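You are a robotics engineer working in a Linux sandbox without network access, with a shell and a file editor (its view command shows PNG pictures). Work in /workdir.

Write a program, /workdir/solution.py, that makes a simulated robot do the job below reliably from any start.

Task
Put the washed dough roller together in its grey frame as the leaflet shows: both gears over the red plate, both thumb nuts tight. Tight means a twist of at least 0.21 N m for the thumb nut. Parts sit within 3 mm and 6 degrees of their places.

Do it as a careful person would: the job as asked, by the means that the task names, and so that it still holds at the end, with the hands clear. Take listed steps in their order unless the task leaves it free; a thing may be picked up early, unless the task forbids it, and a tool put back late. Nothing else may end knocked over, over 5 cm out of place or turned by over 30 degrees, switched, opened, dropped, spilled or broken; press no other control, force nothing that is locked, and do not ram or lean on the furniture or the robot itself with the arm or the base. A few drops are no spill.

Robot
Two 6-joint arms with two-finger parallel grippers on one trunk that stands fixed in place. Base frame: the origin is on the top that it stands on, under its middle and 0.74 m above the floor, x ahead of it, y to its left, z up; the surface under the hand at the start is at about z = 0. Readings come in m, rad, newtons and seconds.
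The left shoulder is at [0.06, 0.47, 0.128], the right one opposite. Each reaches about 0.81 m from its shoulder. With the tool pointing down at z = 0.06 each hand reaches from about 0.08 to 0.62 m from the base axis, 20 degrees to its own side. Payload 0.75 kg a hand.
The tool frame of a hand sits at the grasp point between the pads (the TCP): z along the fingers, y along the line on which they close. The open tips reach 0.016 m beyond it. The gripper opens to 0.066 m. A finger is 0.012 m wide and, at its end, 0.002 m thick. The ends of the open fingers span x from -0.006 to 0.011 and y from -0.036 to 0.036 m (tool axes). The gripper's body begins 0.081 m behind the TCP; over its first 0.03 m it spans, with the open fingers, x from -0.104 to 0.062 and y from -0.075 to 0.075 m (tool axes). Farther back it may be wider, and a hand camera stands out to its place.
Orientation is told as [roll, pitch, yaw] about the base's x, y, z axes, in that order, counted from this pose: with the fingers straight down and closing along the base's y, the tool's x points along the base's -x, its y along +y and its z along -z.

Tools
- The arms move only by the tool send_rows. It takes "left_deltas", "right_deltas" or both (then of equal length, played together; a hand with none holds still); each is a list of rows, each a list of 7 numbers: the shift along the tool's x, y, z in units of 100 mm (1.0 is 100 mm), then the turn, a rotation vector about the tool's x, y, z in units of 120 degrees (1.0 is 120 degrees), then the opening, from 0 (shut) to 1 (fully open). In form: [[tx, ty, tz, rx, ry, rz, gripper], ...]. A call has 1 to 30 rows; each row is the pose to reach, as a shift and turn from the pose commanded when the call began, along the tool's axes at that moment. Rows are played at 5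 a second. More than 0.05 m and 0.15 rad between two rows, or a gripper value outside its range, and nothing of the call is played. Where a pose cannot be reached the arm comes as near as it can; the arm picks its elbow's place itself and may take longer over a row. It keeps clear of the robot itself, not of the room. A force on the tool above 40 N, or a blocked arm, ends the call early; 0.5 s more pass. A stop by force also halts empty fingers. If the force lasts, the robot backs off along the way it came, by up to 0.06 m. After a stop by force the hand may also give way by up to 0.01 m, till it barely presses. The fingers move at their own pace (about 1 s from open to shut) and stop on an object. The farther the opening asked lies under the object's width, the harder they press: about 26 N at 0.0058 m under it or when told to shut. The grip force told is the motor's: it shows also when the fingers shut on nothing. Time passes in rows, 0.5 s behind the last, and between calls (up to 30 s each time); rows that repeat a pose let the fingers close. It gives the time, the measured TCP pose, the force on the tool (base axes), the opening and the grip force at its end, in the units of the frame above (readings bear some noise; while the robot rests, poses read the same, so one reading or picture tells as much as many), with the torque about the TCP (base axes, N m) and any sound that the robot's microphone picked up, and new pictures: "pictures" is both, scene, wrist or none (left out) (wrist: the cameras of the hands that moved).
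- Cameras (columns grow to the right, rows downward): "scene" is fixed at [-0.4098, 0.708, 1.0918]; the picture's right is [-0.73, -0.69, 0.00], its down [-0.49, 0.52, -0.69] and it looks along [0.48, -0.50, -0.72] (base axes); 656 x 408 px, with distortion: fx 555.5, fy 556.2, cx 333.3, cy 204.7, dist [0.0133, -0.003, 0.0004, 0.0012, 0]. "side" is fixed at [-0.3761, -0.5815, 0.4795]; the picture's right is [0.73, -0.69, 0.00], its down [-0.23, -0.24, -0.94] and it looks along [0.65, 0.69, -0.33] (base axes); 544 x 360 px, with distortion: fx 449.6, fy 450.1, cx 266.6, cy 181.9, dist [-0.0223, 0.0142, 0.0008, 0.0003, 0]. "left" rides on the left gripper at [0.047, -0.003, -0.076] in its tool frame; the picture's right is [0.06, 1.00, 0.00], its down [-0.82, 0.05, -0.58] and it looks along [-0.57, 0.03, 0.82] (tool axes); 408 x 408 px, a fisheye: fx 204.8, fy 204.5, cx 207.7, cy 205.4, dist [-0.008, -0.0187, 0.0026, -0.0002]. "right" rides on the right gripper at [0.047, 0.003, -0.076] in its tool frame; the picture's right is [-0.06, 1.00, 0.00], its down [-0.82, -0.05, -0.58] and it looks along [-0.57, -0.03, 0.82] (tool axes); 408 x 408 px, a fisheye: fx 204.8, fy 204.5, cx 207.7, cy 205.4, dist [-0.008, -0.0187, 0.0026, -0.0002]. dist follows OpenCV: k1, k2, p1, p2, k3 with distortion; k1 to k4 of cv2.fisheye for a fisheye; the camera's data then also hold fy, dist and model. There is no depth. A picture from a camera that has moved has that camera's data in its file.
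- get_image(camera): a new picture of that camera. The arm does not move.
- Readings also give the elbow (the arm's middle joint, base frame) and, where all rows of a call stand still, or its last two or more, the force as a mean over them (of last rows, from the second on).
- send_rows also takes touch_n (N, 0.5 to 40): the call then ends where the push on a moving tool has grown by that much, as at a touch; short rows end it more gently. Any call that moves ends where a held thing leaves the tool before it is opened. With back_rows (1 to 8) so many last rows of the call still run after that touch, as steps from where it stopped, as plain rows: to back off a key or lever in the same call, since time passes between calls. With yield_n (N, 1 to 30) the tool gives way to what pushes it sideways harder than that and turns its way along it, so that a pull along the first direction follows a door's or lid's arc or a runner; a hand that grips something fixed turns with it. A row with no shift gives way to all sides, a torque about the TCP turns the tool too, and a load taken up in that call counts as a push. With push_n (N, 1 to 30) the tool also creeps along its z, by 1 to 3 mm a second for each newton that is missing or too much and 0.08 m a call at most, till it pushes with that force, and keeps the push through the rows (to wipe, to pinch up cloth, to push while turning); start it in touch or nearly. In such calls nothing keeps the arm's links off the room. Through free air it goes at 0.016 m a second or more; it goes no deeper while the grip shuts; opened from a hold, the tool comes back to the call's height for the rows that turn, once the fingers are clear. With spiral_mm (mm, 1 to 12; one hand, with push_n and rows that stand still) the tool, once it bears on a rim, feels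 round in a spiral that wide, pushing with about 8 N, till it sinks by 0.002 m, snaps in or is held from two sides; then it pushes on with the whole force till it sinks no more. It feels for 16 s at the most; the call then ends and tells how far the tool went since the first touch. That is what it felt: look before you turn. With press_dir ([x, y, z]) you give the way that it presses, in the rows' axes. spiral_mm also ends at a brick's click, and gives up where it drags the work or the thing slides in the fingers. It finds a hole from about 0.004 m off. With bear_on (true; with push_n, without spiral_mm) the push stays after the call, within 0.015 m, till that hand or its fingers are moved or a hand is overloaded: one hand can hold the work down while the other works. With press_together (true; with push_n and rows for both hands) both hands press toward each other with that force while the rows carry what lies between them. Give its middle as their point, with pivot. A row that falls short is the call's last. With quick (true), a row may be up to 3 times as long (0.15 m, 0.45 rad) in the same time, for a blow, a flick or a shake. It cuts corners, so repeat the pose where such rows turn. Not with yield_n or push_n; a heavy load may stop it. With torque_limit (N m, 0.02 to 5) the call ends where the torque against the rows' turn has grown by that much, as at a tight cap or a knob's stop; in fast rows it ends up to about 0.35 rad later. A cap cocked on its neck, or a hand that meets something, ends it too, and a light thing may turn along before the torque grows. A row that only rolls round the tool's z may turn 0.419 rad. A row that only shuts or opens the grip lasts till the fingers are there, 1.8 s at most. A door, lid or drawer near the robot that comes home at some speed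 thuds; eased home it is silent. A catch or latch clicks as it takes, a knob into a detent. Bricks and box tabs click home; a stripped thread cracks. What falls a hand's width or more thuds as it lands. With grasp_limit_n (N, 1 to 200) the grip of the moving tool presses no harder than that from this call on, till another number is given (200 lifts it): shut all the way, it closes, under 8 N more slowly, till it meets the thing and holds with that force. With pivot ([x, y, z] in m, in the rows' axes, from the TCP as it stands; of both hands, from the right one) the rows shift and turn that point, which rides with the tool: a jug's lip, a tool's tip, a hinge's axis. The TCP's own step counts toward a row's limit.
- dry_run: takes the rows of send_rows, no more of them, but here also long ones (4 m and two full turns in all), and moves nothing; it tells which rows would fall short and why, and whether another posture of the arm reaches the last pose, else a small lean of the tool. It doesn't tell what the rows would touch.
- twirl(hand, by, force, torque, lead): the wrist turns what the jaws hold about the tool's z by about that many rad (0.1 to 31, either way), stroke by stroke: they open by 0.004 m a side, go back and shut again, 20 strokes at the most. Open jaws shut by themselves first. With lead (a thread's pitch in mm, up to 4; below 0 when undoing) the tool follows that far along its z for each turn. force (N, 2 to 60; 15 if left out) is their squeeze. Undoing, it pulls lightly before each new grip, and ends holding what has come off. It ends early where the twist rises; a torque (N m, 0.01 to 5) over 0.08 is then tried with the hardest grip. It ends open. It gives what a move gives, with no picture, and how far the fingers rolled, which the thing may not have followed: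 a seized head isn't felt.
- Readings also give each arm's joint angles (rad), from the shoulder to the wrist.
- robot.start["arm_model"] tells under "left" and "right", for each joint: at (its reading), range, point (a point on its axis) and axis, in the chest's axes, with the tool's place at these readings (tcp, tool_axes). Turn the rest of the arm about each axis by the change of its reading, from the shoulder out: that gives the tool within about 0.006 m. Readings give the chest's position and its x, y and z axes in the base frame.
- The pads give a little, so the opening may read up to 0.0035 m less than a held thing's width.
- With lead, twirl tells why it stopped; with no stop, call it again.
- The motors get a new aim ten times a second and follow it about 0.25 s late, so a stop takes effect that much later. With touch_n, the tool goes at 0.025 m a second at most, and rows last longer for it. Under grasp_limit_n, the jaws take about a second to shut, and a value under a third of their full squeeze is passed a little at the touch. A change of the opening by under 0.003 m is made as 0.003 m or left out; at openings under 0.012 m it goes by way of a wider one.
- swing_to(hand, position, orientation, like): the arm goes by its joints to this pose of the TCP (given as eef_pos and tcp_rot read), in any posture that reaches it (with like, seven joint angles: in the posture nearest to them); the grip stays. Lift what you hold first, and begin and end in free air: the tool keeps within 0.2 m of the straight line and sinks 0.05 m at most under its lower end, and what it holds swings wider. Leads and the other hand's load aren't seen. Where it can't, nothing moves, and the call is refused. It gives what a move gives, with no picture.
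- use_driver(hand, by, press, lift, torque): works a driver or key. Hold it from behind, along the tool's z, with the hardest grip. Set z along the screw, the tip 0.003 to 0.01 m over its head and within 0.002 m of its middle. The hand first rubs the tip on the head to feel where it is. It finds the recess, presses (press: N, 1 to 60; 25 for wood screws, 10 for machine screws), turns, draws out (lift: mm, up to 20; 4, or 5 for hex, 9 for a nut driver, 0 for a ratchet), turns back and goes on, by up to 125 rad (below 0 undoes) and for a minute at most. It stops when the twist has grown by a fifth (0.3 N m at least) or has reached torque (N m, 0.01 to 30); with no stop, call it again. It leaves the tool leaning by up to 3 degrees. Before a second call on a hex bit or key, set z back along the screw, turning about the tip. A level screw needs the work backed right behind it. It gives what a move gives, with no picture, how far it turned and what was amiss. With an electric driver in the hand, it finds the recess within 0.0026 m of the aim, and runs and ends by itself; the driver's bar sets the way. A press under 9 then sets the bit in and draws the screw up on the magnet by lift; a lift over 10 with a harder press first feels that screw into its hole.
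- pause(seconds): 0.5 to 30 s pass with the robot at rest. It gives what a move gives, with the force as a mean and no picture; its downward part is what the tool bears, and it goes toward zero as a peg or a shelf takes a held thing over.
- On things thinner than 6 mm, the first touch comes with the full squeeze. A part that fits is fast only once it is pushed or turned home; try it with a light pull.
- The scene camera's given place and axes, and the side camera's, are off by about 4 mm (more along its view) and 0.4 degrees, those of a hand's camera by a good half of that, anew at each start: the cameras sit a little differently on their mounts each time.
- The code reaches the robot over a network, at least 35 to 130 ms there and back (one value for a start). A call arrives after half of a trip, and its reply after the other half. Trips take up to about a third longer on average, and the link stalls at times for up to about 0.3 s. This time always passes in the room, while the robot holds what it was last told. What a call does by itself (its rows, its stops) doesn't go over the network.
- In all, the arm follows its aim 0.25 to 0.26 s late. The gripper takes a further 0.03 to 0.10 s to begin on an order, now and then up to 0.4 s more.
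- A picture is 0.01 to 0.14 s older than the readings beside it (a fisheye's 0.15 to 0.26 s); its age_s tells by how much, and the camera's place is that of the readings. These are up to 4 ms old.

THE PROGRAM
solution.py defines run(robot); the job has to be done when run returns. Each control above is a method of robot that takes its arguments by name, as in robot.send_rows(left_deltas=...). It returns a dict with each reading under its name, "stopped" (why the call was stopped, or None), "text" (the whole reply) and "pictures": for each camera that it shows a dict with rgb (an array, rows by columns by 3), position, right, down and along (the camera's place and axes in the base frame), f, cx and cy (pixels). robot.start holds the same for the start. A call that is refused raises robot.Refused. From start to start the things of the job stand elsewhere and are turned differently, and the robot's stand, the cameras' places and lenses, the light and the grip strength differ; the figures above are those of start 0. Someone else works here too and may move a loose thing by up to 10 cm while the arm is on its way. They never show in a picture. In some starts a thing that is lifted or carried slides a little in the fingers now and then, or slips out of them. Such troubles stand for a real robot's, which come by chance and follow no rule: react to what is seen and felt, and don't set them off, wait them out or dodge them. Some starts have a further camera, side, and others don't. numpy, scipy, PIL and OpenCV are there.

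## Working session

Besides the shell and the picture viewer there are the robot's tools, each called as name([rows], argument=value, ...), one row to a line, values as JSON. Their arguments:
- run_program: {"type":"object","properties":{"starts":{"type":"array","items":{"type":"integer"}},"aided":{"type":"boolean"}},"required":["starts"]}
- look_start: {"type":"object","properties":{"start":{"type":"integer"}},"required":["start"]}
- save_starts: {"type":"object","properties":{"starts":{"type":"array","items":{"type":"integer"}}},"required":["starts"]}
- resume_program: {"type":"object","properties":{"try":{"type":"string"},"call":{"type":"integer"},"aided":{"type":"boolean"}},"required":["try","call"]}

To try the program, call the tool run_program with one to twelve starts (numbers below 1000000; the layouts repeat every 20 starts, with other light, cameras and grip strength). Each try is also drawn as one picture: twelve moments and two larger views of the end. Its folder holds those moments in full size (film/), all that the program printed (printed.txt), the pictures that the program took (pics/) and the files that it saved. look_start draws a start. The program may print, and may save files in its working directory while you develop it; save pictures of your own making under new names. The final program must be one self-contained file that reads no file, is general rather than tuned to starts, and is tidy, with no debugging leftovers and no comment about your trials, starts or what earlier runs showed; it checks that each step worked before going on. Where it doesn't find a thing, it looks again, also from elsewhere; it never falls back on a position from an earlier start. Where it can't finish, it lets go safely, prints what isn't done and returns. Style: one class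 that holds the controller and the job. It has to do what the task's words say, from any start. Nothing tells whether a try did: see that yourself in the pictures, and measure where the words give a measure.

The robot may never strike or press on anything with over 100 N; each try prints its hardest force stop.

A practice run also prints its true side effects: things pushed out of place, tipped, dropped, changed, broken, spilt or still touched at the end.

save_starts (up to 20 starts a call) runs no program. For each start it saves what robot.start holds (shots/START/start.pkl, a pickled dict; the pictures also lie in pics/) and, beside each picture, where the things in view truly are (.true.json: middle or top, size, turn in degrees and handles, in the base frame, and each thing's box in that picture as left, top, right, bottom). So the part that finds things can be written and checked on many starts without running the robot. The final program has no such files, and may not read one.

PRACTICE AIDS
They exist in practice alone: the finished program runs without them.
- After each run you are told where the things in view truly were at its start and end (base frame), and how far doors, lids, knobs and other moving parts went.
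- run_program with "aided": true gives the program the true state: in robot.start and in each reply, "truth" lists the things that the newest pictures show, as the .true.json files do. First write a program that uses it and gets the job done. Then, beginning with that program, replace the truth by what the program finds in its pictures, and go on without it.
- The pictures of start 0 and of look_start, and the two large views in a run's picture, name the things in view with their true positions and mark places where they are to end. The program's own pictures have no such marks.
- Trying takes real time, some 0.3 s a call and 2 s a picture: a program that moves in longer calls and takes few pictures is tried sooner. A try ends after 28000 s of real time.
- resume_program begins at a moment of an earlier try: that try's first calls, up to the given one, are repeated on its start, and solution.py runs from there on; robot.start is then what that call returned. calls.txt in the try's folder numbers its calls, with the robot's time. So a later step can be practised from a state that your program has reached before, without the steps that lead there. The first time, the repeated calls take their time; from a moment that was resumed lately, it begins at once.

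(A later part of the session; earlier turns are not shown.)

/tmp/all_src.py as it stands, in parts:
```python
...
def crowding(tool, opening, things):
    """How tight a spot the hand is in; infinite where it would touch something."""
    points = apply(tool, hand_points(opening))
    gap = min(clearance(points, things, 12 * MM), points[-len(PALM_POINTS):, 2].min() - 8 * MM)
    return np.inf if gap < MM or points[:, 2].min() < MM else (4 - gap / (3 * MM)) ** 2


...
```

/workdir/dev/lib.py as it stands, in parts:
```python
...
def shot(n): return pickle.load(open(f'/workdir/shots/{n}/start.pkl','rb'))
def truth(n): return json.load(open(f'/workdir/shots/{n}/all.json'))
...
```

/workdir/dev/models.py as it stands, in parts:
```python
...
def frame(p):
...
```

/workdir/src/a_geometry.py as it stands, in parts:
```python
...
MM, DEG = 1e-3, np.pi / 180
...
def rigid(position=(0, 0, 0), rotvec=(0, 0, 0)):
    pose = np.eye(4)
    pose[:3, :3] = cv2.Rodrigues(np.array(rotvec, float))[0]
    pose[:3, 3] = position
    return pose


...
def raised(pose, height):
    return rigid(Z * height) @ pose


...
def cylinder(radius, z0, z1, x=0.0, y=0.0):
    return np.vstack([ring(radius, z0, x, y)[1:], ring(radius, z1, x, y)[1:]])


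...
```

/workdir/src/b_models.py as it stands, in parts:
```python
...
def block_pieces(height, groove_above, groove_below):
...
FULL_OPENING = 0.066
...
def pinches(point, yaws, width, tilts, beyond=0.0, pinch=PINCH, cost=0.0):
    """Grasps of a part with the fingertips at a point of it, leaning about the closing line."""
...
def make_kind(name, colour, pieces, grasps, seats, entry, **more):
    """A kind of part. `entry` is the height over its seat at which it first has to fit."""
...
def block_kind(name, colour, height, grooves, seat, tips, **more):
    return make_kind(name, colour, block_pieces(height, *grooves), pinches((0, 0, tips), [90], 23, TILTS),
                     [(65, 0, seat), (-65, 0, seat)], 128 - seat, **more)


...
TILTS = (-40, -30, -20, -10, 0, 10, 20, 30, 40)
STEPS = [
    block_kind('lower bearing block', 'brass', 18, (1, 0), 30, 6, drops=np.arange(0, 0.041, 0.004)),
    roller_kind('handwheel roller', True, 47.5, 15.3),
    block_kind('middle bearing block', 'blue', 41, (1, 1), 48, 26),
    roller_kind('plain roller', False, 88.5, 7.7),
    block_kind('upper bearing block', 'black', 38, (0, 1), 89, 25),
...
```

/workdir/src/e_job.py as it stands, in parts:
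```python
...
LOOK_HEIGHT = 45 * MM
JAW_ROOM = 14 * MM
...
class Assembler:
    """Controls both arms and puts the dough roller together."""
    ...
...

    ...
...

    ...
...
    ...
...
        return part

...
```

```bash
        log('  settle', count, self.miss(arm, goal, point) / ([MM] * 3 + [DEG] * 3))  #D
        return np.abs(miss).max() < 1

    def set_jaws(self, arm, opening):
        """Opens or shuts the jaws with every joint eased off."""
        self.follow(arm, [arm.q])
        arm.grip = float(np.clip(opening / FULL_OPENING, 0, 1))
        self.send(arm, [arm.aim, arm.aim])

    def regain_aim(self, arm):
        """After a stop the commanded pose is unknown; a swing on the spot sets it anew."""
        if not arm.aim_known:
            aim = arm.q + self.lag(arm, arm.q, np.zeros(6))
            tool = forward(arm, aim) @ TOOL_DOWN
            like = np.insert(aim * [-arm.outward, 1, 1, -arm.outward, 1, -arm.outward], 2, 0)
            arm.aim, arm.aim_known = aim, True
            self.command(arm, 'swing_to', hand=arm.name, position=tool[:3, 3].tolist(), like=like.tolist(),
                         orientation=Rotation.from_matrix(tool[:3, :3]).as_euler('xyz').tolist())

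    # ------------------------------------------------------------ getting about

    def fixtures(self):
        """The frame with what is seated in it, and the leaflet."""
        things = [(FRAME, self.frame), (LEAFLET_STAND, self.leaflet)]
        things += [(part.kind.body, part.pose) for part in self.seated]
        return [thing for thing in things if thing[1] is not None]

    def scenery(self, without=None):
        things = [(part.kind.body, part.pose) for part in self.loose if part is not without]
        return self.fixtures() + things + [(REST, self.rest)] * (self.rest is not None)

    def obstacles(self, without=None):
        walls = [(WALL, self.leaflet)] * (self.leaflet is not None)
        return self.scenery(without) + walls + [(ROBOT_FEET, np.eye(4))]

    def route(self, arm, end):
        """Joint corners of the lowest way to the joints `end` that keeps clear of everything."""
        points = hand_points(arm.width)[::3]
        if arm.part:
            points = np.vstack([points, apply(arm.held, arm.part.kind.skin)])
        things, floor = self.obstacles(), 0.045 if self.leaflet is not None else 0.18

        def room(q):
            tool = forward(arm, q + arm.errors[:6])
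            placed = apply(tool, points)
            return min(clearance(placed, things), placed[:, 2].min() - floor), tool[:3, 3]

        ends, best = [room(arm.q), room(end)], (-np.inf, None)
        lift = np.array([0, -1, 0, 0, 0.6, 0])
        for rises in sorted(itertools.product((0, 0.1, 0.2, 0.35, 0.55), repeat=2), key=sum):
            tops = [np.clip(q + rise * lift, np.minimum(JOINT_LOW, q), np.maximum(JOINT_HIGH, q))
                    for q, rise in zip((arm.q, end), rises)]
            corners, spare = [arm.q, *tops, end], 0.0
            for a, b in zip(corners, corners[1:]):
                sweep = np.abs(b - a) @ [0.5, 0.5, 0.3, 0.2, 0.2, 0.1]
                for q in np.linspace(a, b, int(sweep / 0.025) + 2)[1:]:
                    if spare > best[0]:
                        gap, place = room(q)
                        wanted = min(0.025, *(g - 2 * MM + 0.3 * norm(place - p) for g, p in ends))
                        spare = min(spare, gap - wanted)
            if spare > best[0]:
                best = spare, corners
            if spare == 0:
                break
        if best[0] < 0: log('  route short by', -best[0] / MM)  #D
        return best[1][1:]

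    def travel(self, arm, goal):
        """Goes through free air to a true tool pose, once the other arm is out of the way."""
        for other in self.arms:
            if other is not arm:
                self.park(other)
        return self.go(arm, joints_for(arm, goal))

    def go(self, arm, end):
        self.regain_aim(arm)
        return self.follow(arm, self.route(arm, end))

    def park(self, arm):
        if not arm.parked:
            self.go(arm, joints_for(arm, hand_pose([0.3, 0.5 * arm.outward, 0.26])))
            arm.parked = True

    # ------------------------------------------------------------ calibration

    def find_mount(self, arm, start):
        """Finds where the hand camera really sits from the fingers in its picture."""
        view = make_view(start['pictures'][arm.name])
        view.pose = arm.told_mount = inverse(read_tool(start, arm.name)) @ view.pose
        found = fit_points(view, lambda motion: finger_lines(arm.width), rigid(view.pose[:3, 3]),
                           [2 * MM] * 3 + [0.003] * 3, (8, 8, 6, 5, 4, 3, 2, 1.5, 1, 1, 0.8, 0.7, 0.7))
        arm.mount = inverse(found.motion) @ view.pose if found.quality > 0.5 else view.pose

    def look(self, arm):
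        picture = self.robot.get_image(camera=arm.name)['pictures'][arm.name]
        view = make_view(picture)
        arm.q = view.q = solve_joints(arm, view.pose @ inverse(arm.told_mount), arm.q[5])
        return self.place_view(arm, view)

    def place_view(self, arm, view):
        """Gives a picture that was just taken the true places of its camera and of the fingers."""
        arm.tool, view.pose = true_tool(arm, view.q), true_camera(arm, view.q, arm.errors)
        view.fingers = [(FINGERS[side], arm.tool @ rigid(Y * side * arm.width / 2)) for side in FINGERS]
        view.fingers.append((RAIL, arm.tool))
        return view

    def search_frame(self, view):
        """The frame's fit in a picture from an arm that is not calibrated yet."""
        fits = []
        for _, pixel in blobs(colour_masks(view)['red'])[:3]:
            plate = rigid(at_height(view, pixel, RED_PLATE[2]))
            poses = [plate @ turn(Z, yaw * DEG) @ rigid(-RED_PLATE) for yaw in range(0, 360, 6)]
            for _, pose, middle in rank(view, FRAME, poses, reach=18, blur=2.5)[:3]:
                fits.append(self.fit_frame(view, slid(view, FRAME, pose, middle), rough=True))
        return max(fits, key=lambda found: found.quality * found.shown ** 0.5, default=None)

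    def fit_frame(self, view, pose, hiders=(), rough=False):
        slack, spreads = [4 * MM] * 3 + [0.012] * 3, (5, 4, 3, 2, 1.5, 1.2, 1, 0.8, 0.7)
        if rough:
            slack, spreads = [0.02] * 3 + [0.06] * 3, (9, 8, 7, 6, 5, 4) + spreads
        return fit(view, FRAME, pose, slack, hiders, rigid(view.pose[:3, 3]), spreads)

    def sight_frame(self, arm, view):
        """Adds a view of the frame to the calibration of an arm."""
        known = sum(sighting.arm is arm for sighting in self.sightings)
        found = self.fit_frame(view, self.frame, rough=known < 3) if known else self.search_frame(view)
        log('  sight', arm.name, found and (round(found.quality, 2), round(found.shown, 2), twist(inverse(found.centre) @ found.motion @ found.centre) * 1e3))  #D
        if found: snap('sight', view, [(FRAME, found.pose)])  #D
        if found is None or found.quality < 0.5 or found.shown < 0.4:
            return
        doubt = np.linalg.inv(found.information + np.eye(6)) + np.diag([0.6 * MM] * 3 + [0.002] * 3) ** 2
        self.sightings.append(Bunch(arm=arm, q=view.q, weight=np.linalg.cholesky(np.linalg.inv(doubt)).T,
                                    before=inverse(found.centre) @ view.pose,
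                                    after=inverse(found.pose) @ found.centre))
        if self.frame is None:
            self.frame = found.pose
        self.calibrate()
        self.place_view(arm, view)

    def calibrate(self):
        """Finds the errors of both arms, and the frame's place, that agree best with all sightings."""
        def unpack(values):
            errors = {arm.name: values[15 * k:15 * k + 15] * ERROR_SPREAD for k, arm in enumerate(self.arms)}
            return errors, rigid([*values[30:32] * 0.01, 0], Z * values[32] * 0.03)

        def misses(values):
            errors, frame = unpack(values)
            return np.concatenate([values[:30]] + [
                s.weight @ twist(s.before @ inverse(true_camera(s.arm, s.q, errors[s.arm.name])) @ frame @ s.after)
                for s in self.sightings])

        guess = [*np.concatenate([arm.errors / ERROR_SPREAD for arm in self.arms]),
                 *self.frame[:2, 3] / 0.01, np.arctan2(self.frame[1, 0], self.frame[0, 0]) / 0.03]
        solved = least_squares(misses, guess, loss='soft_l1', f_scale=3, max_nfev=4)
        errors, self.frame = unpack(solved.x)
        for arm in self.arms:
            arm.errors = errors[arm.name]
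        self.cal_residual = solved.fun[30:].reshape(-1, 6)  #D

    def find_leaflet(self, views):
        """Finds the leaflet, which stands somewhere beyond the frame and faces the robot."""
        poses = [rigid(self.frame[:3, 3] + [x, y, 0], -Z * np.pi / 2)
                 for x in np.arange(0.12, 0.32, 0.008) for y in np.arange(-0.16, 0.17, 0.008)]
        scores = {id(pose): 0.0 for pose in poses}
        for view in views:
            for score, pose, _ in rank(view, LEAFLET, poses, [(FRAME, self.frame)], blur=2.5, alike=True):
                scores[id(pose)] += score
        pose = max(poses, key=lambda pose: scores[id(pose)])
        fits = [fit(view, LEAFLET, pose, (0.01, 0.01, MM, 0.002, 0.002, 0.04), [(FRAME, self.frame)],
                    spreads=(6, 5, 4, 3, 2, 1.5, 1, 1)) for view in views]
        best = max(fits, key=lambda found: found.quality * found.shown)
        log('leaflet', twist(best.pose) * 1e3, [(round(f.quality, 2), round(f.shown, 2)) for f in fits])  #D
        if best.quality > 0.4:
            self.leaflet = best.pose

    # ------------------------------------------------------------ keeping track of the loose parts

    def wanting(self, kind):
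        return len(kind.seats) - sum(part.kind is kind for part in self.seated)

    def notice(self, view, far=0.42):
        """Brings the list of loose parts up to date with a picture."""
        eye = view.pose[:3, 3]
        for part in list(self.loose):
            span, hiders = norm(part.pose[:3, 3] - eye), self.scenery(part)
            if span < far and visible_edges(view, part.kind.shape, part.pose, hiders, 100)[1] > 0.6:
                found = match(view, part.kind, part.pose, LYING_SLACK, hiders)
                if found.score > GOOD_MATCH and span < part.span + 0.03:
                    part.pose, part.span, part.score, part.view = found.pose, span, found.score, id(view)
                elif found.score <= GOOD_MATCH and (found.filled < 0.3 or span < part.span + 0.03):
                    self.loose = [other for other in self.loose if other is not part]
        for colour in ('brass', 'green', 'blue', 'black'):
            known = [(shape, pose) for shape, pose in self.scenery() if shape is not REST]
            for area, pixel in blobs(colour_masks(view)[colour] & ~widened(silhouette(view, known), 2)):
                place = at_height(view, pixel, 0.015)
                if norm(place - eye) < far and clearance(place[None], self.obstacles()[-2:]) > 0:
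                    self.add_part(view, colour, area, pixel)
        rollers = [part for part in self.loose if part.kind.handwheel is not None]
        if len(rollers) == 2 and abs(norm(rollers[0].pose[:3, 3] - rollers[1].pose[:3, 3]) - 0.09) < 0.01:
            middle = between(rollers[0].pose, rollers[1].pose, 0.5)
            self.rest = rigid(middle[:3, 3] * [1, 1, 0], Z * np.arctan2(middle[1, 0], middle[0, 0]))
        snap('notice', view, [(part.kind.shape, part.pose) for part in self.loose], self.fixtures())  #D

    def add_part(self, view, colour, area, pixel):
        """Lists the part that a patch of colour turns out to be."""
        matches = [(identify(view, kind, area, pixel, self.scenery(), kind.rests), kind)
                   for kind in STEPS if kind.colour == colour and self.wanting(kind)]
        matches = [(found, kind) for found, kind in matches
                   if found and found.score > GOOD_MATCH and found.shown > 0.6]
        if matches:
            found, kind = max(matches, key=lambda pair: pair[0].score)
            middle = apply(found.pose, kind.patch.centre)
            self.loose = [part for part in self.loose
                          if norm(apply(part.pose, part.kind.patch.centre) - middle) > 0.022]
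            self.loose.append(Bunch(kind=kind, pose=found.pose, score=found.score, view=id(view),
                                    span=norm(found.pose[:3, 3] - view.pose[:3, 3])))

    def look_from(self, arm, x, y, z, yaw, pitch):
        """The view from one of an arm's looking places, or None if the hand can't go there."""
        tool = hand_pose([x, y * arm.outward, z], -arm.outward * yaw * DEG, pitch * DEG)
        if strain(arm, tool) < np.inf and clearance(apply(tool, hand_points(arm.width)), self.obstacles()) > 0.025:
            self.travel(arm, tool)
            return self.look(arm)
        return None

    def survey(self):
        """Calibrates both arms on the frame and lists all that lies on the table."""
        for arm in self.arms:
            views = []
            for place in FIRST_LOOKS + LATER_LOOKS:
                view = self.look_from(arm, *place) if self.leaflet is not None or place[0] < 0.3 else None
                if view is None:
                    continue
                self.sight_frame(arm, view)
                if sum(sighting.arm is arm for sighting in self.sightings) < 3:
                    views.append(view)
                    continue
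                if self.leaflet is None:
                    for earlier in views:
                        earlier.pose = true_camera(arm, earlier.q, arm.errors)
                    self.find_leaflet(views + [view])
                self.notice(view)
            if sum(sighting.arm is arm for sighting in self.sightings) < 3:
                raise RuntimeError('the frame was not found')
        report_survey(self)  #D

    # ------------------------------------------------------------ planning

    def ways_to_hold(self, kind, pose, things, rise, drops=(0.0,)):
        """For each arm and grasp that suits a part at a pose: its cost, the part's turn and its drop."""
        ways = {}
        for arm, (index, grasp) in itertools.product(self.arms, enumerate(kind.grasps)):
            for count, alike in enumerate(kind.alike):
                tool = pose @ alike @ grasp.tool
                cost = max(strain(arm, tool), strain(arm, raised(tool, rise))) + kind.lean_cost * count
                for drop in drops:
                    least = ways[arm.name, index].cost if (arm.name, index) in ways else np.inf
                    if cost + drop / (4 * MM) < least:
                        total = cost + drop / (4 * MM) + crowding(raised(tool, drop), grasp.width + JAW_ROOM, things)
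                        if total < least:
                            ways[arm.name, index] = Bunch(arm=arm, grasp=grasp, cost=total, alike=alike, drop=drop)
        return ways

    def best_pair(self, picks, places):
        """The cheapest grasp that serves at both ends of a move."""
        plans = [Bunch(pick=picks[key], place=places[key],
                       cost=picks[key].cost + places[key].cost + picks[key].grasp.cost)
                 for key in picks if key in places]
        return min(plans, key=lambda plan: plan.cost, default=None)

    def relay(self, part, picks, places):
        """A move to a free spot on the table from which the part can go straight to its seat."""
        kind, things = part.kind, self.obstacles(part)
        spots = [np.array([x, y, 0]) for x in np.arange(0.1, 0.5, 0.02) for y in np.arange(-0.3, 0.31, 0.02)]
        reach = norm(kind.shape.half[:2])
        ring_points = cylinder(reach / MM, 5, 30) * MM * [[1]] + 0
        room = [clearance(np.vstack([ring_points, ring_points * [0.5, 0.5, 1]]) + spot, things, 0.06)
                for spot in spots]
        remote = [max(norm(spot[:2] - arm.shoulder[:2]) for arm in self.arms) for spot in spots]
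        order = sorted((k for k in range(len(spots)) if room[k] > 0.008), key=lambda k: remote[k] - 3 * room[k])
        best, tried = None, []
        for spot in (spots[k] for k in order):
            if len(tried) >= (3 if best and best.cost < 15 else 12):
                break
            if any(norm(spot - other) < 0.05 for other in tried):
                continue
            tried.append(spot)
            for yaw in kind.yaws[::4]:
                pose = rigid(spot, Z * yaw) @ kind.rests[0]
                there = self.ways_to_hold(kind, pose, things, LOOK_HEIGHT)
                plan, onward = self.best_pair(picks, there), self.best_pair(there, places)
                if plan and onward and (best is None or plan.cost + onward.cost < best.cost):
                    best = Bunch(pick=plan.pick, place=plan.place, cost=plan.cost + onward.cost, spot=pose)
        return best

    def plan(self, kind):
        """The next move for a kind of part: straight to a seat if that is easy, else to a better spot."""
        seats = [seat for seat in kind.seats if not any(part.seat is seat for part in self.seated)]
        parts = sorted((part for part in self.loose if part.kind is kind), key=lambda part: -part.score)[:len(seats)]
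        picks = [self.ways_to_hold(kind, part.pose, self.obstacles(part), LOOK_HEIGHT) for part in parts]
        places = [self.ways_to_hold(kind, self.frame @ seat, self.obstacles(), kind.hover, kind.drops)
                  for seat in seats]
        direct = {(p, s): self.best_pair(picks[p], places[s]) for p in range(len(parts)) for s in range(len(seats))}
        costs = {key: min(plan.cost, 60) if plan else 60 for key, plan in direct.items()}
        for p, s in sorted(costs, key=lambda key: (costs[key] + costs.get((1 - key[0], 1 - key[1]), 0), costs[key])):
            plan = direct[p, s]
            if plan:
                plan.spot = None
            if costs[p, s] > 22:
                other = self.relay(parts[p], picks[p], places[s])
                if other and other.cost + 10 < (plan.cost if plan else np.inf):
                    plan = other
            if plan:
                plan.part, plan.seat = parts[p], seats[s]
                log('PLAN', kind.name, plan.pick.arm.name, 'from', parts[p].pose[:2, 3] / MM, 'to', seats[s][:2, 3] / MM, 'via', None if plan.spot is None else plan.spot[:2, 3] / MM, 'cost %.1f=%.1f+%.1f+%.1f' % (plan.cost, plan.pick.cost, plan.place.cost, plan.pick.grasp.cost), 'tilt', round(np.degrees(np.arccos(-plan.pick.grasp.tool[2, 2]))), 'drop', plan.place.drop / MM)  #D
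                return plan
        log('NO PLAN', kind.name, len(parts), [len(p) for p in picks], [len(p) for p in places])  #D
        return None

    # ------------------------------------------------------------ picking up

    def see_held(self, arm, view, hiders):
        """Measures the part in the hand, and tells whether it is still there."""
        kind, pinch = arm.part.kind, arm.tool @ rigid(PINCH)
        pose = arm.tool @ arm.held
        found = match(view, kind, pose, HELD_SLACK, hiders, pinch, spreads=(5, 4, 3, 2, 1.5, 1.2, 1, 0.8, 0.8))
        log('  held', round(found.quality, 2), round(found.filled, 2), round(found.shown, 2), twist(inverse(pinch) @ found.motion @ pinch) / ([MM] * 3 + [DEG] * 3), 'w', arm.width / MM)  #D
        snap('held', view, [(kind.shape, found.pose)])  #D
        if found.quality < 0.4:
            return False
        arm.held = inverse(arm.tool) @ found.pose
        return True

    def pick_up(self, plan):
        """Looks at the part from close by, grips it, lifts it and measures it in the hand."""
        part, arm, grasp = plan.part, plan.pick.arm, plan.pick.grasp
        expected = part.pose
        arm.grip = 1.0
        self.travel(arm, raised(expected @ plan.pick.alike @ grasp.tool, LOOK_HEIGHT))
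        view = self.look(arm)
        self.notice(view, 0.26)
        moved = twist(inverse(expected) @ part.pose)
        log('  close look', part.view == id(view), round(part.score, 2), moved / ([MM] * 3 + [DEG] * 3), 'z', part.pose[2, 3] / MM)  #D
        if part.view != id(view) or not any(other is part for other in self.loose):
            return False
        pose = part.pose @ plan.pick.alike
        goal = pose @ grasp.tool
        arm.grip = (grasp.width + JAW_ROOM) / FULL_OPENING
        self.line(arm, raised(goal, LOOK_HEIGHT * 0.8))
        self.line(arm, raised(goal, 5 * MM))
        self.settle(arm, goal, PINCH, [1.5 * MM] * 2 + [1.2 * MM] + [1.5 * DEG] * 3, 5)
        self.set_jaws(arm, 0)
        log('  gripped', arm.width / MM, self.miss(arm, goal, PINCH) / ([MM] * 3 + [DEG] * 3))  #D
        if not -6 * MM < arm.width - grasp.width < 3 * MM:
            self.set_jaws(arm, grasp.width + JAW_ROOM)
            self.line(arm, raised(goal, LOOK_HEIGHT))
            return False
        self.loose = [other for other in self.loose if other is not part]
        shift = (inverse(arm.tool) @ goal)[:3, 3] * [1, 0, 1]
        arm.part, arm.held = part, rigid(shift) @ inverse(grasp.tool)
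        self.line(arm, raised(arm.tool, LOOK_HEIGHT))
        if self.see_held(arm, self.look(arm), self.scenery()):
            return True
        raise RuntimeError('lost the part')

    def let_go(self, arm, rise):
        """Opens the jaws a little and draws the hand up."""
        self.set_jaws(arm, arm.width + JAW_ROOM)
        part, arm.part = arm.part, None
        part.pose = arm.tool @ arm.held
        self.line(arm, raised(arm.tool, rise))
        return part

    def set_down(self, arm, pose):
        """Stands the held part on the table."""
        goal = pose @ inverse(arm.held)
        self.travel(arm, raised(goal, LOOK_HEIGHT))
        self.line(arm, raised(goal, 6 * MM))
        self.line(arm, raised(goal, -4 * MM), 3 * MM, free=False)
        log('  set down', self.miss(arm, goal, PINCH) / ([MM] * 3 + [DEG] * 3))  #D
        part = self.let_go(arm, LOOK_HEIGHT)
        part.pose, part.span = pose, 0.3
        self.loose.append(part)

    # ------------------------------------------------------------ setting in

    def aim_at_seat(self, arm, seat):
        """The tool pose that seats the held part, from one picture of both the part and the frame."""
        view = self.look(arm)
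        if not self.see_held(arm, view, self.fixtures()):
            raise RuntimeError('lost the part')
        hiders = self.scenery()[1:] + [(arm.part.kind.body, arm.tool @ arm.held)]
        found = self.fit_frame(view, self.frame, hiders)
        log('  frame', round(found.quality, 2), round(found.shown, 2), twist(inverse(seat) @ inverse(self.frame) @ found.pose @ seat) / ([MM] * 3 + [DEG] * 3))  #D
        snap('seat', view, [(FRAME, found.pose), (arm.part.kind.shape, arm.tool @ arm.held)], hiders)  #D
        return (found.pose if found.quality > 0.4 else self.frame) @ seat @ inverse(arm.held)

    def set_in(self, arm, plan):
        """Brings the held part into its seat."""
        kind, seat = arm.part.kind, plan.seat @ plan.place.alike
        self.travel(arm, raised(self.frame @ seat @ inverse(arm.held), kind.hover))
        checkpoint(self, 'set_in', plan)  #D
        goal = self.aim_at_seat(arm, seat)
        if kind.hover - kind.entry > 0.03:
            self.line(arm, raised(goal, kind.entry + 12 * MM))
            goal = self.aim_at_seat(arm, seat)
        foot = arm.held[:3, 3]
        for attempt in range(6):
            self.line(arm, raised(goal, kind.entry + 4 * MM))
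            self.settle(arm, raised(goal, kind.entry + 4 * MM), foot, [0.6 * MM] * 2 + [2 * MM] + [DEG] * 2 + [0.5 * DEG])
            self.line(arm, raised(goal, max(kind.entry - 12 * MM, -4 * MM)), 3 * MM, free=False)
            miss = self.miss(arm, goal, foot)
            log('  entered', miss / ([MM] * 3 + [DEG] * 3), 'entry', kind.entry / MM)  #D
            if -miss[2] < kind.entry - 5 * MM or kind.spin == 2:
                break
            self.line(arm, raised(goal, kind.entry + 10 * MM), free=False)
            goal = self.aim_at_seat(arm, seat)
            foot = arm.held[:3, 3]
        if kind.spin == 2:
            checkpoint(self, 'screw', plan)  #D
            for call in range(4):
                self.command(arm, 'twirl', hand=arm.name, by=31, force=15, torque=0.3, lead=1.25)
                log('  twirl', notes(self.text), self.miss(arm, goal, foot) / MM)  #D
            arm.aim_known = False
        else:
            self.line(arm, raised(goal, plan.place.drop or -4 * MM), 6 * MM, free=False)
        log('  seated', self.miss(arm, goal, foot) / ([MM] * 3 + [DEG] * 3))  #D
        part = self.let_go(arm, kind.hover - plan.place.drop)
        part.pose, part.seat = self.frame @ plan.seat, plan.seat
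        self.seated.append(part)

    def run(self):
        if self.frame is None:  #D
            self.survey()
        for kind in STEPS:
            for attempt in range(10):
                if not self.wanting(kind):
                    break
                checkpoint(self, 'plan', None)  #D
                plan = self.plan(kind)
                if plan is None:
                    raise RuntimeError('no way to fit the ' + kind.name)
                if self.pick_up(plan):
                    if plan.spot is None:
                        self.set_in(plan.pick.arm, plan)
                    else:
                        self.set_down(plan.pick.arm, plan.spot @ plan.place.alike)
        for arm in self.arms:
            self.park(arm)


def run(robot):
    Assembler(robot).run()
E
sed -i 's/drops=\[0.0\], mass=0.03, spin=None, handwheel=None,/drops=[0.0], mass=0.03, spin=None, handwheel=None, lean_cost=0.0,/; s/mass=0.25, spin=0,/mass=0.25, spin=0, lean_cost=0.5,/' src/b_models.py
cat > dev/devtail.py <<'E'


# ================================================================ DEV ONLY
import pickle, time, traceback, re, os, sys, ctypes, glob
np.set_printoptions(suppress=True, precision=1, linewidth=200, sign=' ')
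for _l in glob.glob(os.path.dirname(np.__file__) + '/../*.libs/*openblas*'):
    for _n in ('scipy_openblas_set_num_threads64_', 'scipy_openblas_set_num_threads', 'openblas_set_num_threads64_', 'openblas_set_num_threads'):
        try: getattr(ctypes.CDLL(_l), _n)(1)
        except Exception: pass
DEV = Bunch(calls=0, notes=[], snaps=[], out=None, pic=None, t0=time.process_time(), truth=None, log=[], npic=0, clock=0)
_SHAPES = {id(FRAME): 'FRAME', id(LEAFLET): 'LEAFLET', id(LEAFLET_STAND): 'LEAFLET_STAND', id(REST): 'REST'}
for _i, _k in enumerate(STEPS):
    _SHAPES[id(_k.body)] = f'STEPS[{_i}].body'; _SHAPES[id(_k.shape)] = f'STEPS[{_i}].shape'
def log(*a):
    s = ' '.join(('%.1f' % x) if isinstance(x, float) and abs(x) > 1 else str(x) for x in a)
    s = re.sub(r'np\.float64\(([^)]*)\)', r'\1', s); s = re.sub(r'(?<=\S)  +', ' ', s).replace('array', '')
    if DEV.out: DEV.out.write(f'{DEV.calls:3d} p{DEV.npic:<3d}{s}\n'); DEV.out.flush()
    else: print(s)
def notes(text): return ' | '.join(l for l in text.split('\n') if not re.match(r'(clock|left_|right_|chest|(left|right) joints allow)', l))[:600]
def note(tag, **k): DEV.notes.append(dict(k, tag=tag, call=DEV.calls))
def snap(tag, view, things, hiders=()):
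    enc = lambda L: [(_SHAPES[id(s)], p) for s, p in L]
    DEV.snaps.append(dict(tag=tag, call=DEV.calls, pic=DEV.npic, pose=view.pose, fingers=[p for s, p in view.fingers], things=enc(things), hiders=enc(hiders)))
def _ids():
    d = {}
    for i, k in enumerate(STEPS):
        d[id(k)] = f'STEPS[{i}]'
        for j, s in enumerate(k.seats): d[id(s)] = f'STEPS[{i}].seats[{j}]'
    return d
def checkpoint(job, tag, extra):
    if not DEV.out: return
    ids = _ids()
    with open(f'state_{DEV.calls}_{tag}.pkl', 'wb') as f:
        p = pickle.Pickler(f); p.persistent_id = lambda o: ids.get(id(o))
        p.dump(({k: v for k, v in vars(job).items() if k != 'robot'}, tag, extra))
    log('CHECKPOINT', tag, 'cpu %.0f clock %.0f' % (time.process_time() - DEV.t0, DEV.clock))
def restore(path, robot=None):
    with open(path, 'rb') as f:
        u = pickle.Unpickler(f); u.persistent_load = lambda s: eval(s); state, tag, extra = u.load()
    job = Assembler.__new__(Assembler); vars(job).update(state); job.robot = robot
    return job, tag, extra
def report_survey(job):
    log('frame', twist(job.frame) * 1e3, 'rms', np.sqrt((job.cal_residual ** 2).mean(1)))
    for a in job.arms: log('errors', a.name, a.errors * 1e3)
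    for p in sorted(job.loose, key=lambda p: p.kind.name):
        m = apply(p.pose, p.kind.shape.centre); e = ''
        T = [t for t in DEV.truth.values() if t['name'] == p.kind.name]
        if T: e = min((m - t['centre'] for t in T), key=norm) / MM
        log('  loose', p.kind.name, m / MM, round(p.score, 2), round(p.span, 2), e)
class Proxy:
    def __init__(s, r): s.r = r; s.start = r.start; s.Refused = r.Refused; DEV.truth = {}; s.keep('start', {}, r.start)
    def keep(s, name, k, r):
        for t in r.get('truth') or []: DEV.truth[t['name'], tuple(np.round(t['centre'], 2))] = t
        DEV.clock = r.get('clock', DEV.clock)
        pics = {c: dict(p, rgb=cv2.imencode('.png', np.asarray(p['rgb']))[1]) for c, p in (r.get('pictures') or {}).items()}
        if name == 'get_image': DEV.npic += 1
        DEV.log.append((name, k, dict(r, pictures=pics)))
        n = notes(r.get('text', ''))
        if n and name not in ('get_image', 'start', 'twirl') and DEV.out: log('   >', name, n)
    def __getattr__(s, name):
        def call(**k):
            DEV.calls += 1
            r = getattr(s.r, name)(**k); s.keep(name, k, r); return r
        return call
RESUME = None
def run(robot):
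    DEV.out = open('log.txt', 'w'); robot = Proxy(robot)
    try:
        if RESUME:
            job, tag, extra = restore(RESUME, robot); DEV.calls = int(os.path.basename(RESUME).split('_')[1]); job.take_reading(robot.start)
            if os.path.exists('/workdir/dev/hook.py') and HOOK:
                exec(open('/workdir/dev/hook.py').read(), globals()); hook(job, tag, extra); return
            if tag != 'plan': job.set_in(extra.pick.arm, extra)
        else: job = Assembler(robot)
        job.run()
    except Exception:
        log(traceback.format_exc()); print(traceback.format_exc()[-400:])
    finally:
        pickle.dump(dict(log=DEV.log, notes=DEV.notes, snaps=DEV.snaps), open('dev.pkl', 'wb'))
        print('calls', DEV.calls, 'pics', DEV.npic, 'cpu %.0f' % (time.process_time() - DEV.t0))
HOOK = False
E
cat > build.py <<'E'
"""python build.py dev [state.pkl [hook]] | final"""
import sys,glob,re
src=''.join(open(f).read() for f in sorted(glob.glob('/workdir/src/[a-z]_*.py')))
if sys.argv[1]=='dev':
    src+=open('/workdir/dev/devtail.py').read()
    if len(sys.argv)>2: src+=f'RESUME = {glob.glob(sys.argv[2])[0]!r}\n'
    if len(sys.argv)>3: src+='HOOK = True\n'
else:
    src=''.join(l for l in src.splitlines(True) if not l.rstrip().endswith('#D'))
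compile(src,'solution.py','exec'); open('/workdir/solution.py','w').write(src); print(len(src.splitlines()),'lines')
E
python - <<'E'
s=open('/workdir/dev/lib.py').read()
s=s.replace("open('/tmp/all_src.py','w')","_src+=open('/workdir/dev/devtail.py').read()\nopen('/tmp/all_src.py','w')")
s+='''
def rundir(r):
    return sorted(glob.glob(f'/workdir/runs/{int(r):03d}_*' if str(r).isdigit() else f'/workdir/runs/{r}'))[0]
def load(r):
    d=pickle.load(open(rundir(r)+'/dev.pkl','rb')); d['pics']=[None]+[next(iter(x['pictures'].values())) for n,k,x in d['log'] if n=='get_image']; return d
def snapview(d,s):
    p=dict(d['pics'][s['pic']]); p['rgb']=cv2.imdecode(p['rgb'],1); v=make_view(p); v.pose=s['pose']
    v.fingers=list(zip([FINGERS[1],FINGERS[-1],RAIL],s['fingers'])); return v
def dec(L): return [(eval(n),p) for n,p in L]
'''
open('/workdir/dev/lib.py','w').write(s)
E
cat > dev/show.py <<'E'
"""show.py run pics(e.g. 3,5-9) [scale] [cols] [raw] [x0,y0,x1,y1]"""
from lib import *
d=load(sys.argv[1]); want=[]
for t in sys.argv[2].split(','):
    a=t.split('-'); want+=list(range(int(a[0]),int(a[-1])+1))
sc=float(sys.argv[3]) if len(sys.argv)>3 else 1.1; ims=[]
raw=len(sys.argv)>5 and sys.argv[5]=='raw'; bx=eval(sys.argv[6]) if len(sys.argv)>6 else None
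for n in want:
    S=[s for s in d['snaps'] if s['pic']==n]
    if S:
        s=S[-1]; ims.append(overlay(snapview(d,s),[] if raw else dec(s['things']),sc,hiders=dec(s['hiders']),label=f"p{n} c{s['call']} {s['tag']}",box_=bx))
    elif n<len(d['pics']):
        p=dict(d['pics'][n]); p['rgb']=cv2.imdecode(p['rgb'],1); ims.append(overlay(make_view(p),[],sc,label=f'p{n}',box_=bx))
sheet(ims,cols=int(sys.argv[4]) if len(sys.argv)>4 else 4)
E
python build.py dev; cd dev; cat > t18.py <<'E'
from lib import *
st=shot(0)
class R: start=st
job=Assembler(R())
for a in job.arms: print(a.name,a.shoulder,a.lengths*1e3,a.crank,a.q*1e3,st[a.name+'_joint angles'],twist(a.mount)*1e3)
job.frame=rigid([.271,.018,0],[0,0,-np.pi/2]); job.leaflet=rigid([.4825,.004,0],[0,0,-np.pi/2]); job.rest=rigid([.181,.294,0],Z*-76*DEG)
for t in truth(0):
    for k in STEPS:
        if k.name==t['name']: job.loose.append(Bunch(kind=k,pose=rigid(t['centre'],Z*t['yaw']*DEG)@rigid(-k.shape.centre),score=1))
for a in job.arms:
    print([round(strain(a,hand_pose([x,y*a.outward,z],-a.outward*yaw*DEG,p*DEG)),1) for x,y,z,yaw,p in FIRST_LOOKS+LATER_LOOKS])
for k in STEPS:
    while job.wanting(k):
        t=time.time(); p=job.plan(k); print('   %.1fs'%(time.time()-t))
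        if not p: sys.exit()
        if p.spot is not None: p.part.pose=p.spot; continue
        job.loose=[q for q in job.loose if q is not p.part]; p.part.pose=job.frame@p.seat; p.part.seat=p.seat; job.seated.append(p.part)
E
python t18.py
```

```text
1434 lines
right [ 0.06 -0.47  0.13] [ 305.87  300.04  199.81] 0.19580004009208676 [ 883.73  206.21 1116.72   -1.91 1828.79  883.23] [0.883, 0.206, 0.0, 1.117, -0.002, 1.829, 0.881] [  47.46    3.21  -78.98 -471.44 -496.94 1575.3 ]
left [ 0.06  0.47  0.13] [ 305.87  300.02  199.73] 0.19592629428311642 [-892.12  271.8  1027.07   -0.23 1858.34 -890.12] [0.892, 0.271, 0.0, 1.028, 0.0, 1.859, 0.89] [  47.06   -2.75  -75.19 -491.5  -459.8  1459.03]
[np.float64(0.0), 0.0, 0.0, 0.0, 0.0, 0.0, 0.0, 0.0, 0.0]
[np.float64(0.0), 0.0, 0.0, 0.0, 0.0, 0.0, 0.0, 0.0, 0.0]
PLAN lower bearing block right from [ 443. -132.] to [ 65. 0.] via None cost 7.6=0.7+6.2+0.6 tilt 20 drop 24.0
   0.8s
NO PLAN lower bearing block 1 [0] [11]
   2.7s
```

```bash
cd /workdir; python - <<'E'
s=open('src/b_models.py').read()
s=s.replace('''    return make_kind(name, colour, block_pieces(height, *grooves), pinches((0, 0, tips), [90], 23, TILTS),
                     [(65, 0, seat), (-65, 0, seat)], 128 - seat, **more)''','''    grasps = pinches((0, 0, tips), [90], 23, TILTS) + pinches((0, 0, height - 9), [0], 30, (-15, 0, 15), cost=4)
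    return make_kind(name, colour, block_pieces(height, *grooves), grasps,
                     [(65, 0, seat), (-65, 0, seat)], 128 - seat, **more)''')
open('src/b_models.py','w').write(s)
s=open('src/e_job.py').read()
s=s.replace('''                for drop in drops:
                    least = ways[arm.name, index].cost if (arm.name, index) in ways else np.inf
                    if cost + drop / (4 * MM) < least:
                        total = cost + drop / (4 * MM) + crowding(raised(tool, drop), grasp.width + JAW_ROOM, things)
                        if total < least:
                            ways[arm.name, index] = Bunch(arm=arm, grasp=grasp, cost=total, alike=alike, drop=drop)
''','''                for drop, room in itertools.product(drops, (JAW_ROOM, JAW_ROOM / 2)):
                    least = ways[arm.name, index].cost if (arm.name, index) in ways else np.inf
                    total = cost + drop / (4 * MM) + 3 * (room < JAW_ROOM)
                    if total < least:
                        total += crowding(raised(tool, drop), grasp.width + room, things)
                    if total < least:
                        ways[arm.name, index] = Bunch(arm=arm, grasp=grasp, cost=total, alike=alike, drop=drop,
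                                                      room=room)
''')
s=s.replace("arm.grip = (grasp.width + JAW_ROOM) / FULL_OPENING","arm.grip = (grasp.width + plan.pick.room) / FULL_OPENING")
s=s.replace("self.set_jaws(arm, grasp.width + JAW_ROOM)","self.set_jaws(arm, max(arm.width, grasp.width) + plan.pick.room)")
s=s.replace("def let_go(self, arm, rise):","def let_go(self, arm, room, rise):").replace("self.set_jaws(arm, arm.width + JAW_ROOM)","self.set_jaws(arm, arm.width + room + 2 * MM)")
s=s.replace("self.let_go(arm, LOOK_HEIGHT)","self.let_go(arm, JAW_ROOM, LOOK_HEIGHT)").replace("self.let_go(arm, kind.hover - plan","self.let_go(arm, plan.place.room, kind.hover - plan")
s=s.replace("ring_points = cylinder(reach / MM, 5, 30) * MM * [[1]] + 0","ring_points = cylinder(reach / MM, 5, 30) * MM")
open('src/e_job.py','w').write(s)
E
cd dev; python -c "
import pickle;print(pickle.load(open('frames.pkl','rb')))" | head -c 900; cat > t18.py <<'E'
from lib import *
FR=pickle.load(open('frames.pkl','rb'))
def world(n):
    st=shot(n)
    class R: start=st
    job=Assembler(R()); f=FR[n]
    f=f[:2,3] if np.ndim(f)==2 else f[:2]
    job.frame=rigid([f[0],f[1],0],[0,0,-np.pi/2]); job.leaflet=rigid([f[0]+.21,f[1]+.01,0],[0,0,-np.pi/2])
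    for t in truth(n):
        if 'leaflet' in t['name']: job.leaflet=rigid([*t['centre'][:2],0],Z*t['yaw']*DEG)@rigid(-Y*.0945)
        if 'rest' in t['name']: job.rest=rigid([*t['centre'][:2],0],Z*t['yaw']*DEG)
        for k in STEPS:
            if k.name==t['name']: job.loose.append(Bunch(kind=k,pose=rigid(t['centre'],Z*t['yaw']*DEG)@rigid(-k.shape.centre),score=1))
    return job
if __name__=='__main__':
  import lib
  lib.log=lambda *a:None
  for n in map(int,sys.argv[1:]):
    job=world(n); out=[]; t=time.time()
    for k in STEPS:
        o=[]
        for i in range(6):
            if not job.wanting(k): break
            p=job.plan(k)
            if not p: o.append('NONE' if any(q.kind is k for q in job.loose) else '?'); break
            o.append('%s%s%d/%d'%('r' if p.spot is not None else '',p.pick.arm.name[0].upper(),p.pick.cost,p.place.cost))
            if p.spot is not None: p.part.pose=p.spot; continue
            job.loose=[q for q in job.loose if q is not p.part]; p.part.pose=job.frame@p.seat; p.part.seat=p.seat; job.seated.append(p.part)
        out.append(' '.join(o))
    print(n,np.round(job.frame[:2,3]*1e3),' | '.join(out),'%.0fs'%(time.time()-t),flush=True)
E
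(python t18.py 0 1 2 3 4 5 6 7 8 9 > /tmp/o1 2>&1 & python t18.py 10 11 12 13 14 15 16 17 18 19 >/tmp/o2 2>&1; wait; cat /tmp/o1 /tmp/o2)
```

```text
{0: array([ 2.81540580e-01,  1.59405239e-02, -9.00000000e+01]), 1: array([ 3.17899612e-01, -7.41717051e-02, -9.00000000e+01]), 2: array([ 3.15594872e-01,  8.47151924e-02, -9.00000000e+01]), 3: array([ 2.24461392e-01,  7.01298450e-02, -9.00000000e+01]), 4: array([ 3.39042236e-01,  8.45756377e-02, -9.00000000e+01]), 5: array([ 3.21886454e-01, -7.88843216e-02, -9.00000000e+01]), 6: array([ 3.26179165e-01,  6.38100628e-02, -9.00000000e+01]), 7: array([ 3.23584436e-01,  1.84447756e-02, -9.00000000e+01]), 8: array([ 3.22791518e-01,  6.90451152e-02, -9.00000000e+01]), 9: array([ 2.80530367e-01,  2.12984614e-02, -9.00000000e+01]), 10: array([ 2.65237194e-01, -7.99035233e-02, -9.00000000e+01]), 11: array([ 3.09721242e-01,  6.76723526e-02, -9.00000000e+01]), 12: array([ 3.19167548e-01,  6.83825462e-02, -9.00000000e+01]), 13: array([ 3.16601337e-01,  2.44417634e-02, -9.00000000e+01]), 14: array([ 30 [ 282.   16.] R0/6 rL1/0 L0/6 | L0/8 | R0/4 L0/3 | L0/0 | L0/4 R0/5 | L0/0 R0/2 | R11/0 | R0/0 L9/0 11s
1 [318. -74.] R0/3 R0/7 | rL0/0 R0/8 | R0/4 L0/3 | L0/5 | R0/4 R0/5 | L0/0 R0/0 | R5/0 | R0/0 NONE 10s
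2 [ 316.   85.] L0/6 R3/6 | L0/8 | L0/2 R0/3 | L0/0 | R0/5 rR0/0 L0/4 | R0/0 L1/1 | L0/0 | L0/0 NONE 7s
3 [ 224.   70.] L0/6 R0/7 | L0/8 | R0/3 rR0/0 L0/2 | L0/0 | R0/5 rR0/0 L0/4 | L0/0 R0/1 | L7/0 | R0/2 L15/0 12s
4 [ 339.   85.] R0/8 rR0/0 L0/6 | L0/8 | L0/2 R0/4 | L0/0 | L0/3 R0/5 | R0/0 L0/0 | NONE | L0/0 NONE 9s
5 [322. -79.] R0/7 R0/9 | NONE | R0/0 R0/0 | L0/7 | R0/4 R0/5 | L0/0 R0/0 | R1/0 | R0/0 rL0/0 R0/2 6s
6 [ 326.   64.] R0/6 rR0/0 L0/6 | L0/8 | L0/2 R0/4 | L0/0 | L0/4 R0/5 | R0/0 L0/0 | L0/0 | L0/0 NONE 8s
7 [ 324.   18.] R0/3 L0/6 | L0/8 | R0/3 rR0/0 L0/2 | L0/0 | L0/4 rR5/0 R0/5 | R0/0 L0/2 | R10/0 | L0/0 R0/2 11s
8 [ 323.   69.] R0/6 L0/6 | L0/8 | R0/4 rR0/0 L0/2 | L0/0 | L0/4 R1/5 | R0/0 L0/0 | L0/0 | L0/0 NONE 8s
9 [ 281.   21.] R0/6 R0/16 | L0/8 | R0/4 L0/3 | L0/0 | R0/5 rR0/0 L0/4 | R0/0 L1/1 | R0/0 | R0/0 L5/0 9s
10 [265. -80.] R0/3 R0/7 | L0/10 | R0/3 R0/4 | L0/0 | R0/4 R0/5 | R0/0 L0/0 | R0/0 | R0/0 L0/3 7s
11 [ 310.   68.] R0/6 L4/6 | L0/8 | L0/2 R0/3 | L0/0 | R0/5 rR0/0 L0/4 | L0/0 R0/0 | L4/0 | L0/0 NONE 7s
12 [ 319.   68.] R0/3 rR0/0 L0/6 | L0/8 | R0/4 L5/3 | L0/0 | L0/4 R0/5 | L0/0 R0/0 | L0/0 | L0/0 NONE 8s
13 [ 317.   24.] R0/6 rR1/0 L0/6 | L0/8 | L0/2 R0/3 | L0/0 | R0/5 rR0/0 L0/4 | R0/0 L0/0 | L6/0 | L0/0 R0/2 9s
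14 [ 330.   69.] L0/6 R0/6 | L0/8 | R0/4 rR0/0 L0/2 | L0/0 | R0/5 L8/4 | R0/0 L0/0 | R0/0 | L0/0 NONE 7s
15 [330. -31.] R0/3 L0/10 | L0/9 | R0/4 L0/4 | L0/0 | R0/5 R0/4 | L0/0 R0/1 | R11/0 | R0/0 L1/0 6s
16 [ 224.   23.] R0/7 R2/14 | L0/8 | R0/4 L0/2 | L0/0 | L0/4 R0/5 | L0/0 R0/1 | L0/0 | R0/0 L0/0 9s
17 [274. -36.] R0/7 R8/6 | L0/8 | R0/4 R0/2 | L0/0 | R0/4 R0/5 | L0/0 R1/0 | L0/0 | L0/0 R0/0 7s
18 [313. -19.] R0/7 R0/7 | L0/8 | L0/2 R0/4 | L0/0 | L0/4 R0/5 | R0/0 R0/1 | R3/0 | L0/0 R0/0 6s
19 [ 329.   28.] R0/6 L0/6 | L0/8 | R0/3 rR0/0 L0/2 | L0/0 | R0/5 rR0/0 L0/4 | R0/0 L0/1 | L3/0 | L0/0 R0/5 8s
```

```bash
cd /workdir; python build.py dev
```

```text
1437 lines
```

run_program(starts=[0], aided=true)

```text
start 0: the program ran to its end; ended at 311 s after 157 calls; force stops 0; side effects: none; picture: runs/007_start0/film.png
truly, at the start (base frame, m): lower bearing block middle [0.151, 0.135, 0.009], turned 105.0 degrees; lower bearing block middle [0.443, -0.132, 0.009], turned 74.0 degrees; middle bearing block middle [0.109, -0.023, 0.021], turned -29.0 degrees; middle bearing block middle [0.127, -0.113, 0.021], turned 94.0 degrees; upper bearing block middle [0.138, 0.071, 0.019], turned 54.0 degrees; upper bearing block middle [0.512, -0.27, 0.019], turned 116.0 degrees; handwheel roller middle [0.142, 0.269, 0.036], turned -76.0 degrees; plain roller middle [0.227, 0.299, 0.036], turned -76.0 degrees; dough chute middle [0.396, 0.149, 0.017], turned -129.0 degrees; dough chute middle [0.35, -0.195, 0.017], turned -93.0 degrees; bridge bar middle [0.412, -0.015, 0.006], turned -87.0 degrees; thumb nut middle [0.599, 0.288, 0.008], turned 32.0 degrees; thumb nut middle [0.188, -0.162, 0.008], turned 17.0 degrees; dough roller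 leaflet middle [0.577, 0.006, 0.133], turned -90.0 degrees; roller rest middle [0.181, 0.294, 0.02], turned -76.0 degrees
truly, at the end (base frame, m): lower bearing block middle [0.27, 0.085, 0.039], turned -90.0 degrees; lower bearing block middle [0.27, -0.045, 0.039], turned 90.0 degrees; middle bearing block middle [0.27, 0.085, 0.069], turned -90.0 degrees; middle bearing block middle [0.27, -0.045, 0.074], turned -90.0 degrees; upper bearing block middle [0.138, 0.071, 0.019], turned 54.0 degrees; upper bearing block middle [0.512, -0.27, 0.019], turned 116.0 degrees; handwheel roller middle [0.27, 0.004, 0.048], turned -90.0 degrees; plain roller middle [0.228, 0.299, 0.036], turned -76.0 degrees; dough chute middle [0.396, 0.149, 0.017], turned -129.0 degrees; dough chute middle [0.35, -0.195, 0.017], turned -93.0 degrees; bridge bar middle [0.412, -0.015, 0.006], turned -87.0 degrees; thumb nut middle [0.599, 0.288, 0.008], turned 32.0 degrees; thumb nut middle [0.188, -0.162, 0.008], turned 17.0 degrees; roller rest middle [0.183, 0.294, 0.02], turned -76.0 degrees; dough roller leaflet middle [0.577, 0.006, 0.133], turned -90.0 degrees
Traceback (most recent call last):
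  File "solution.py", line 1431, in run
    job.run()
    ~~~~~~~^^
  File "solution.py", line 1345, in run
    raise RuntimeError('no way to fit the ' + kind.name)
RuntimeError: no way to fit the plain roller

calls 157 pics 36 cpu 26
```

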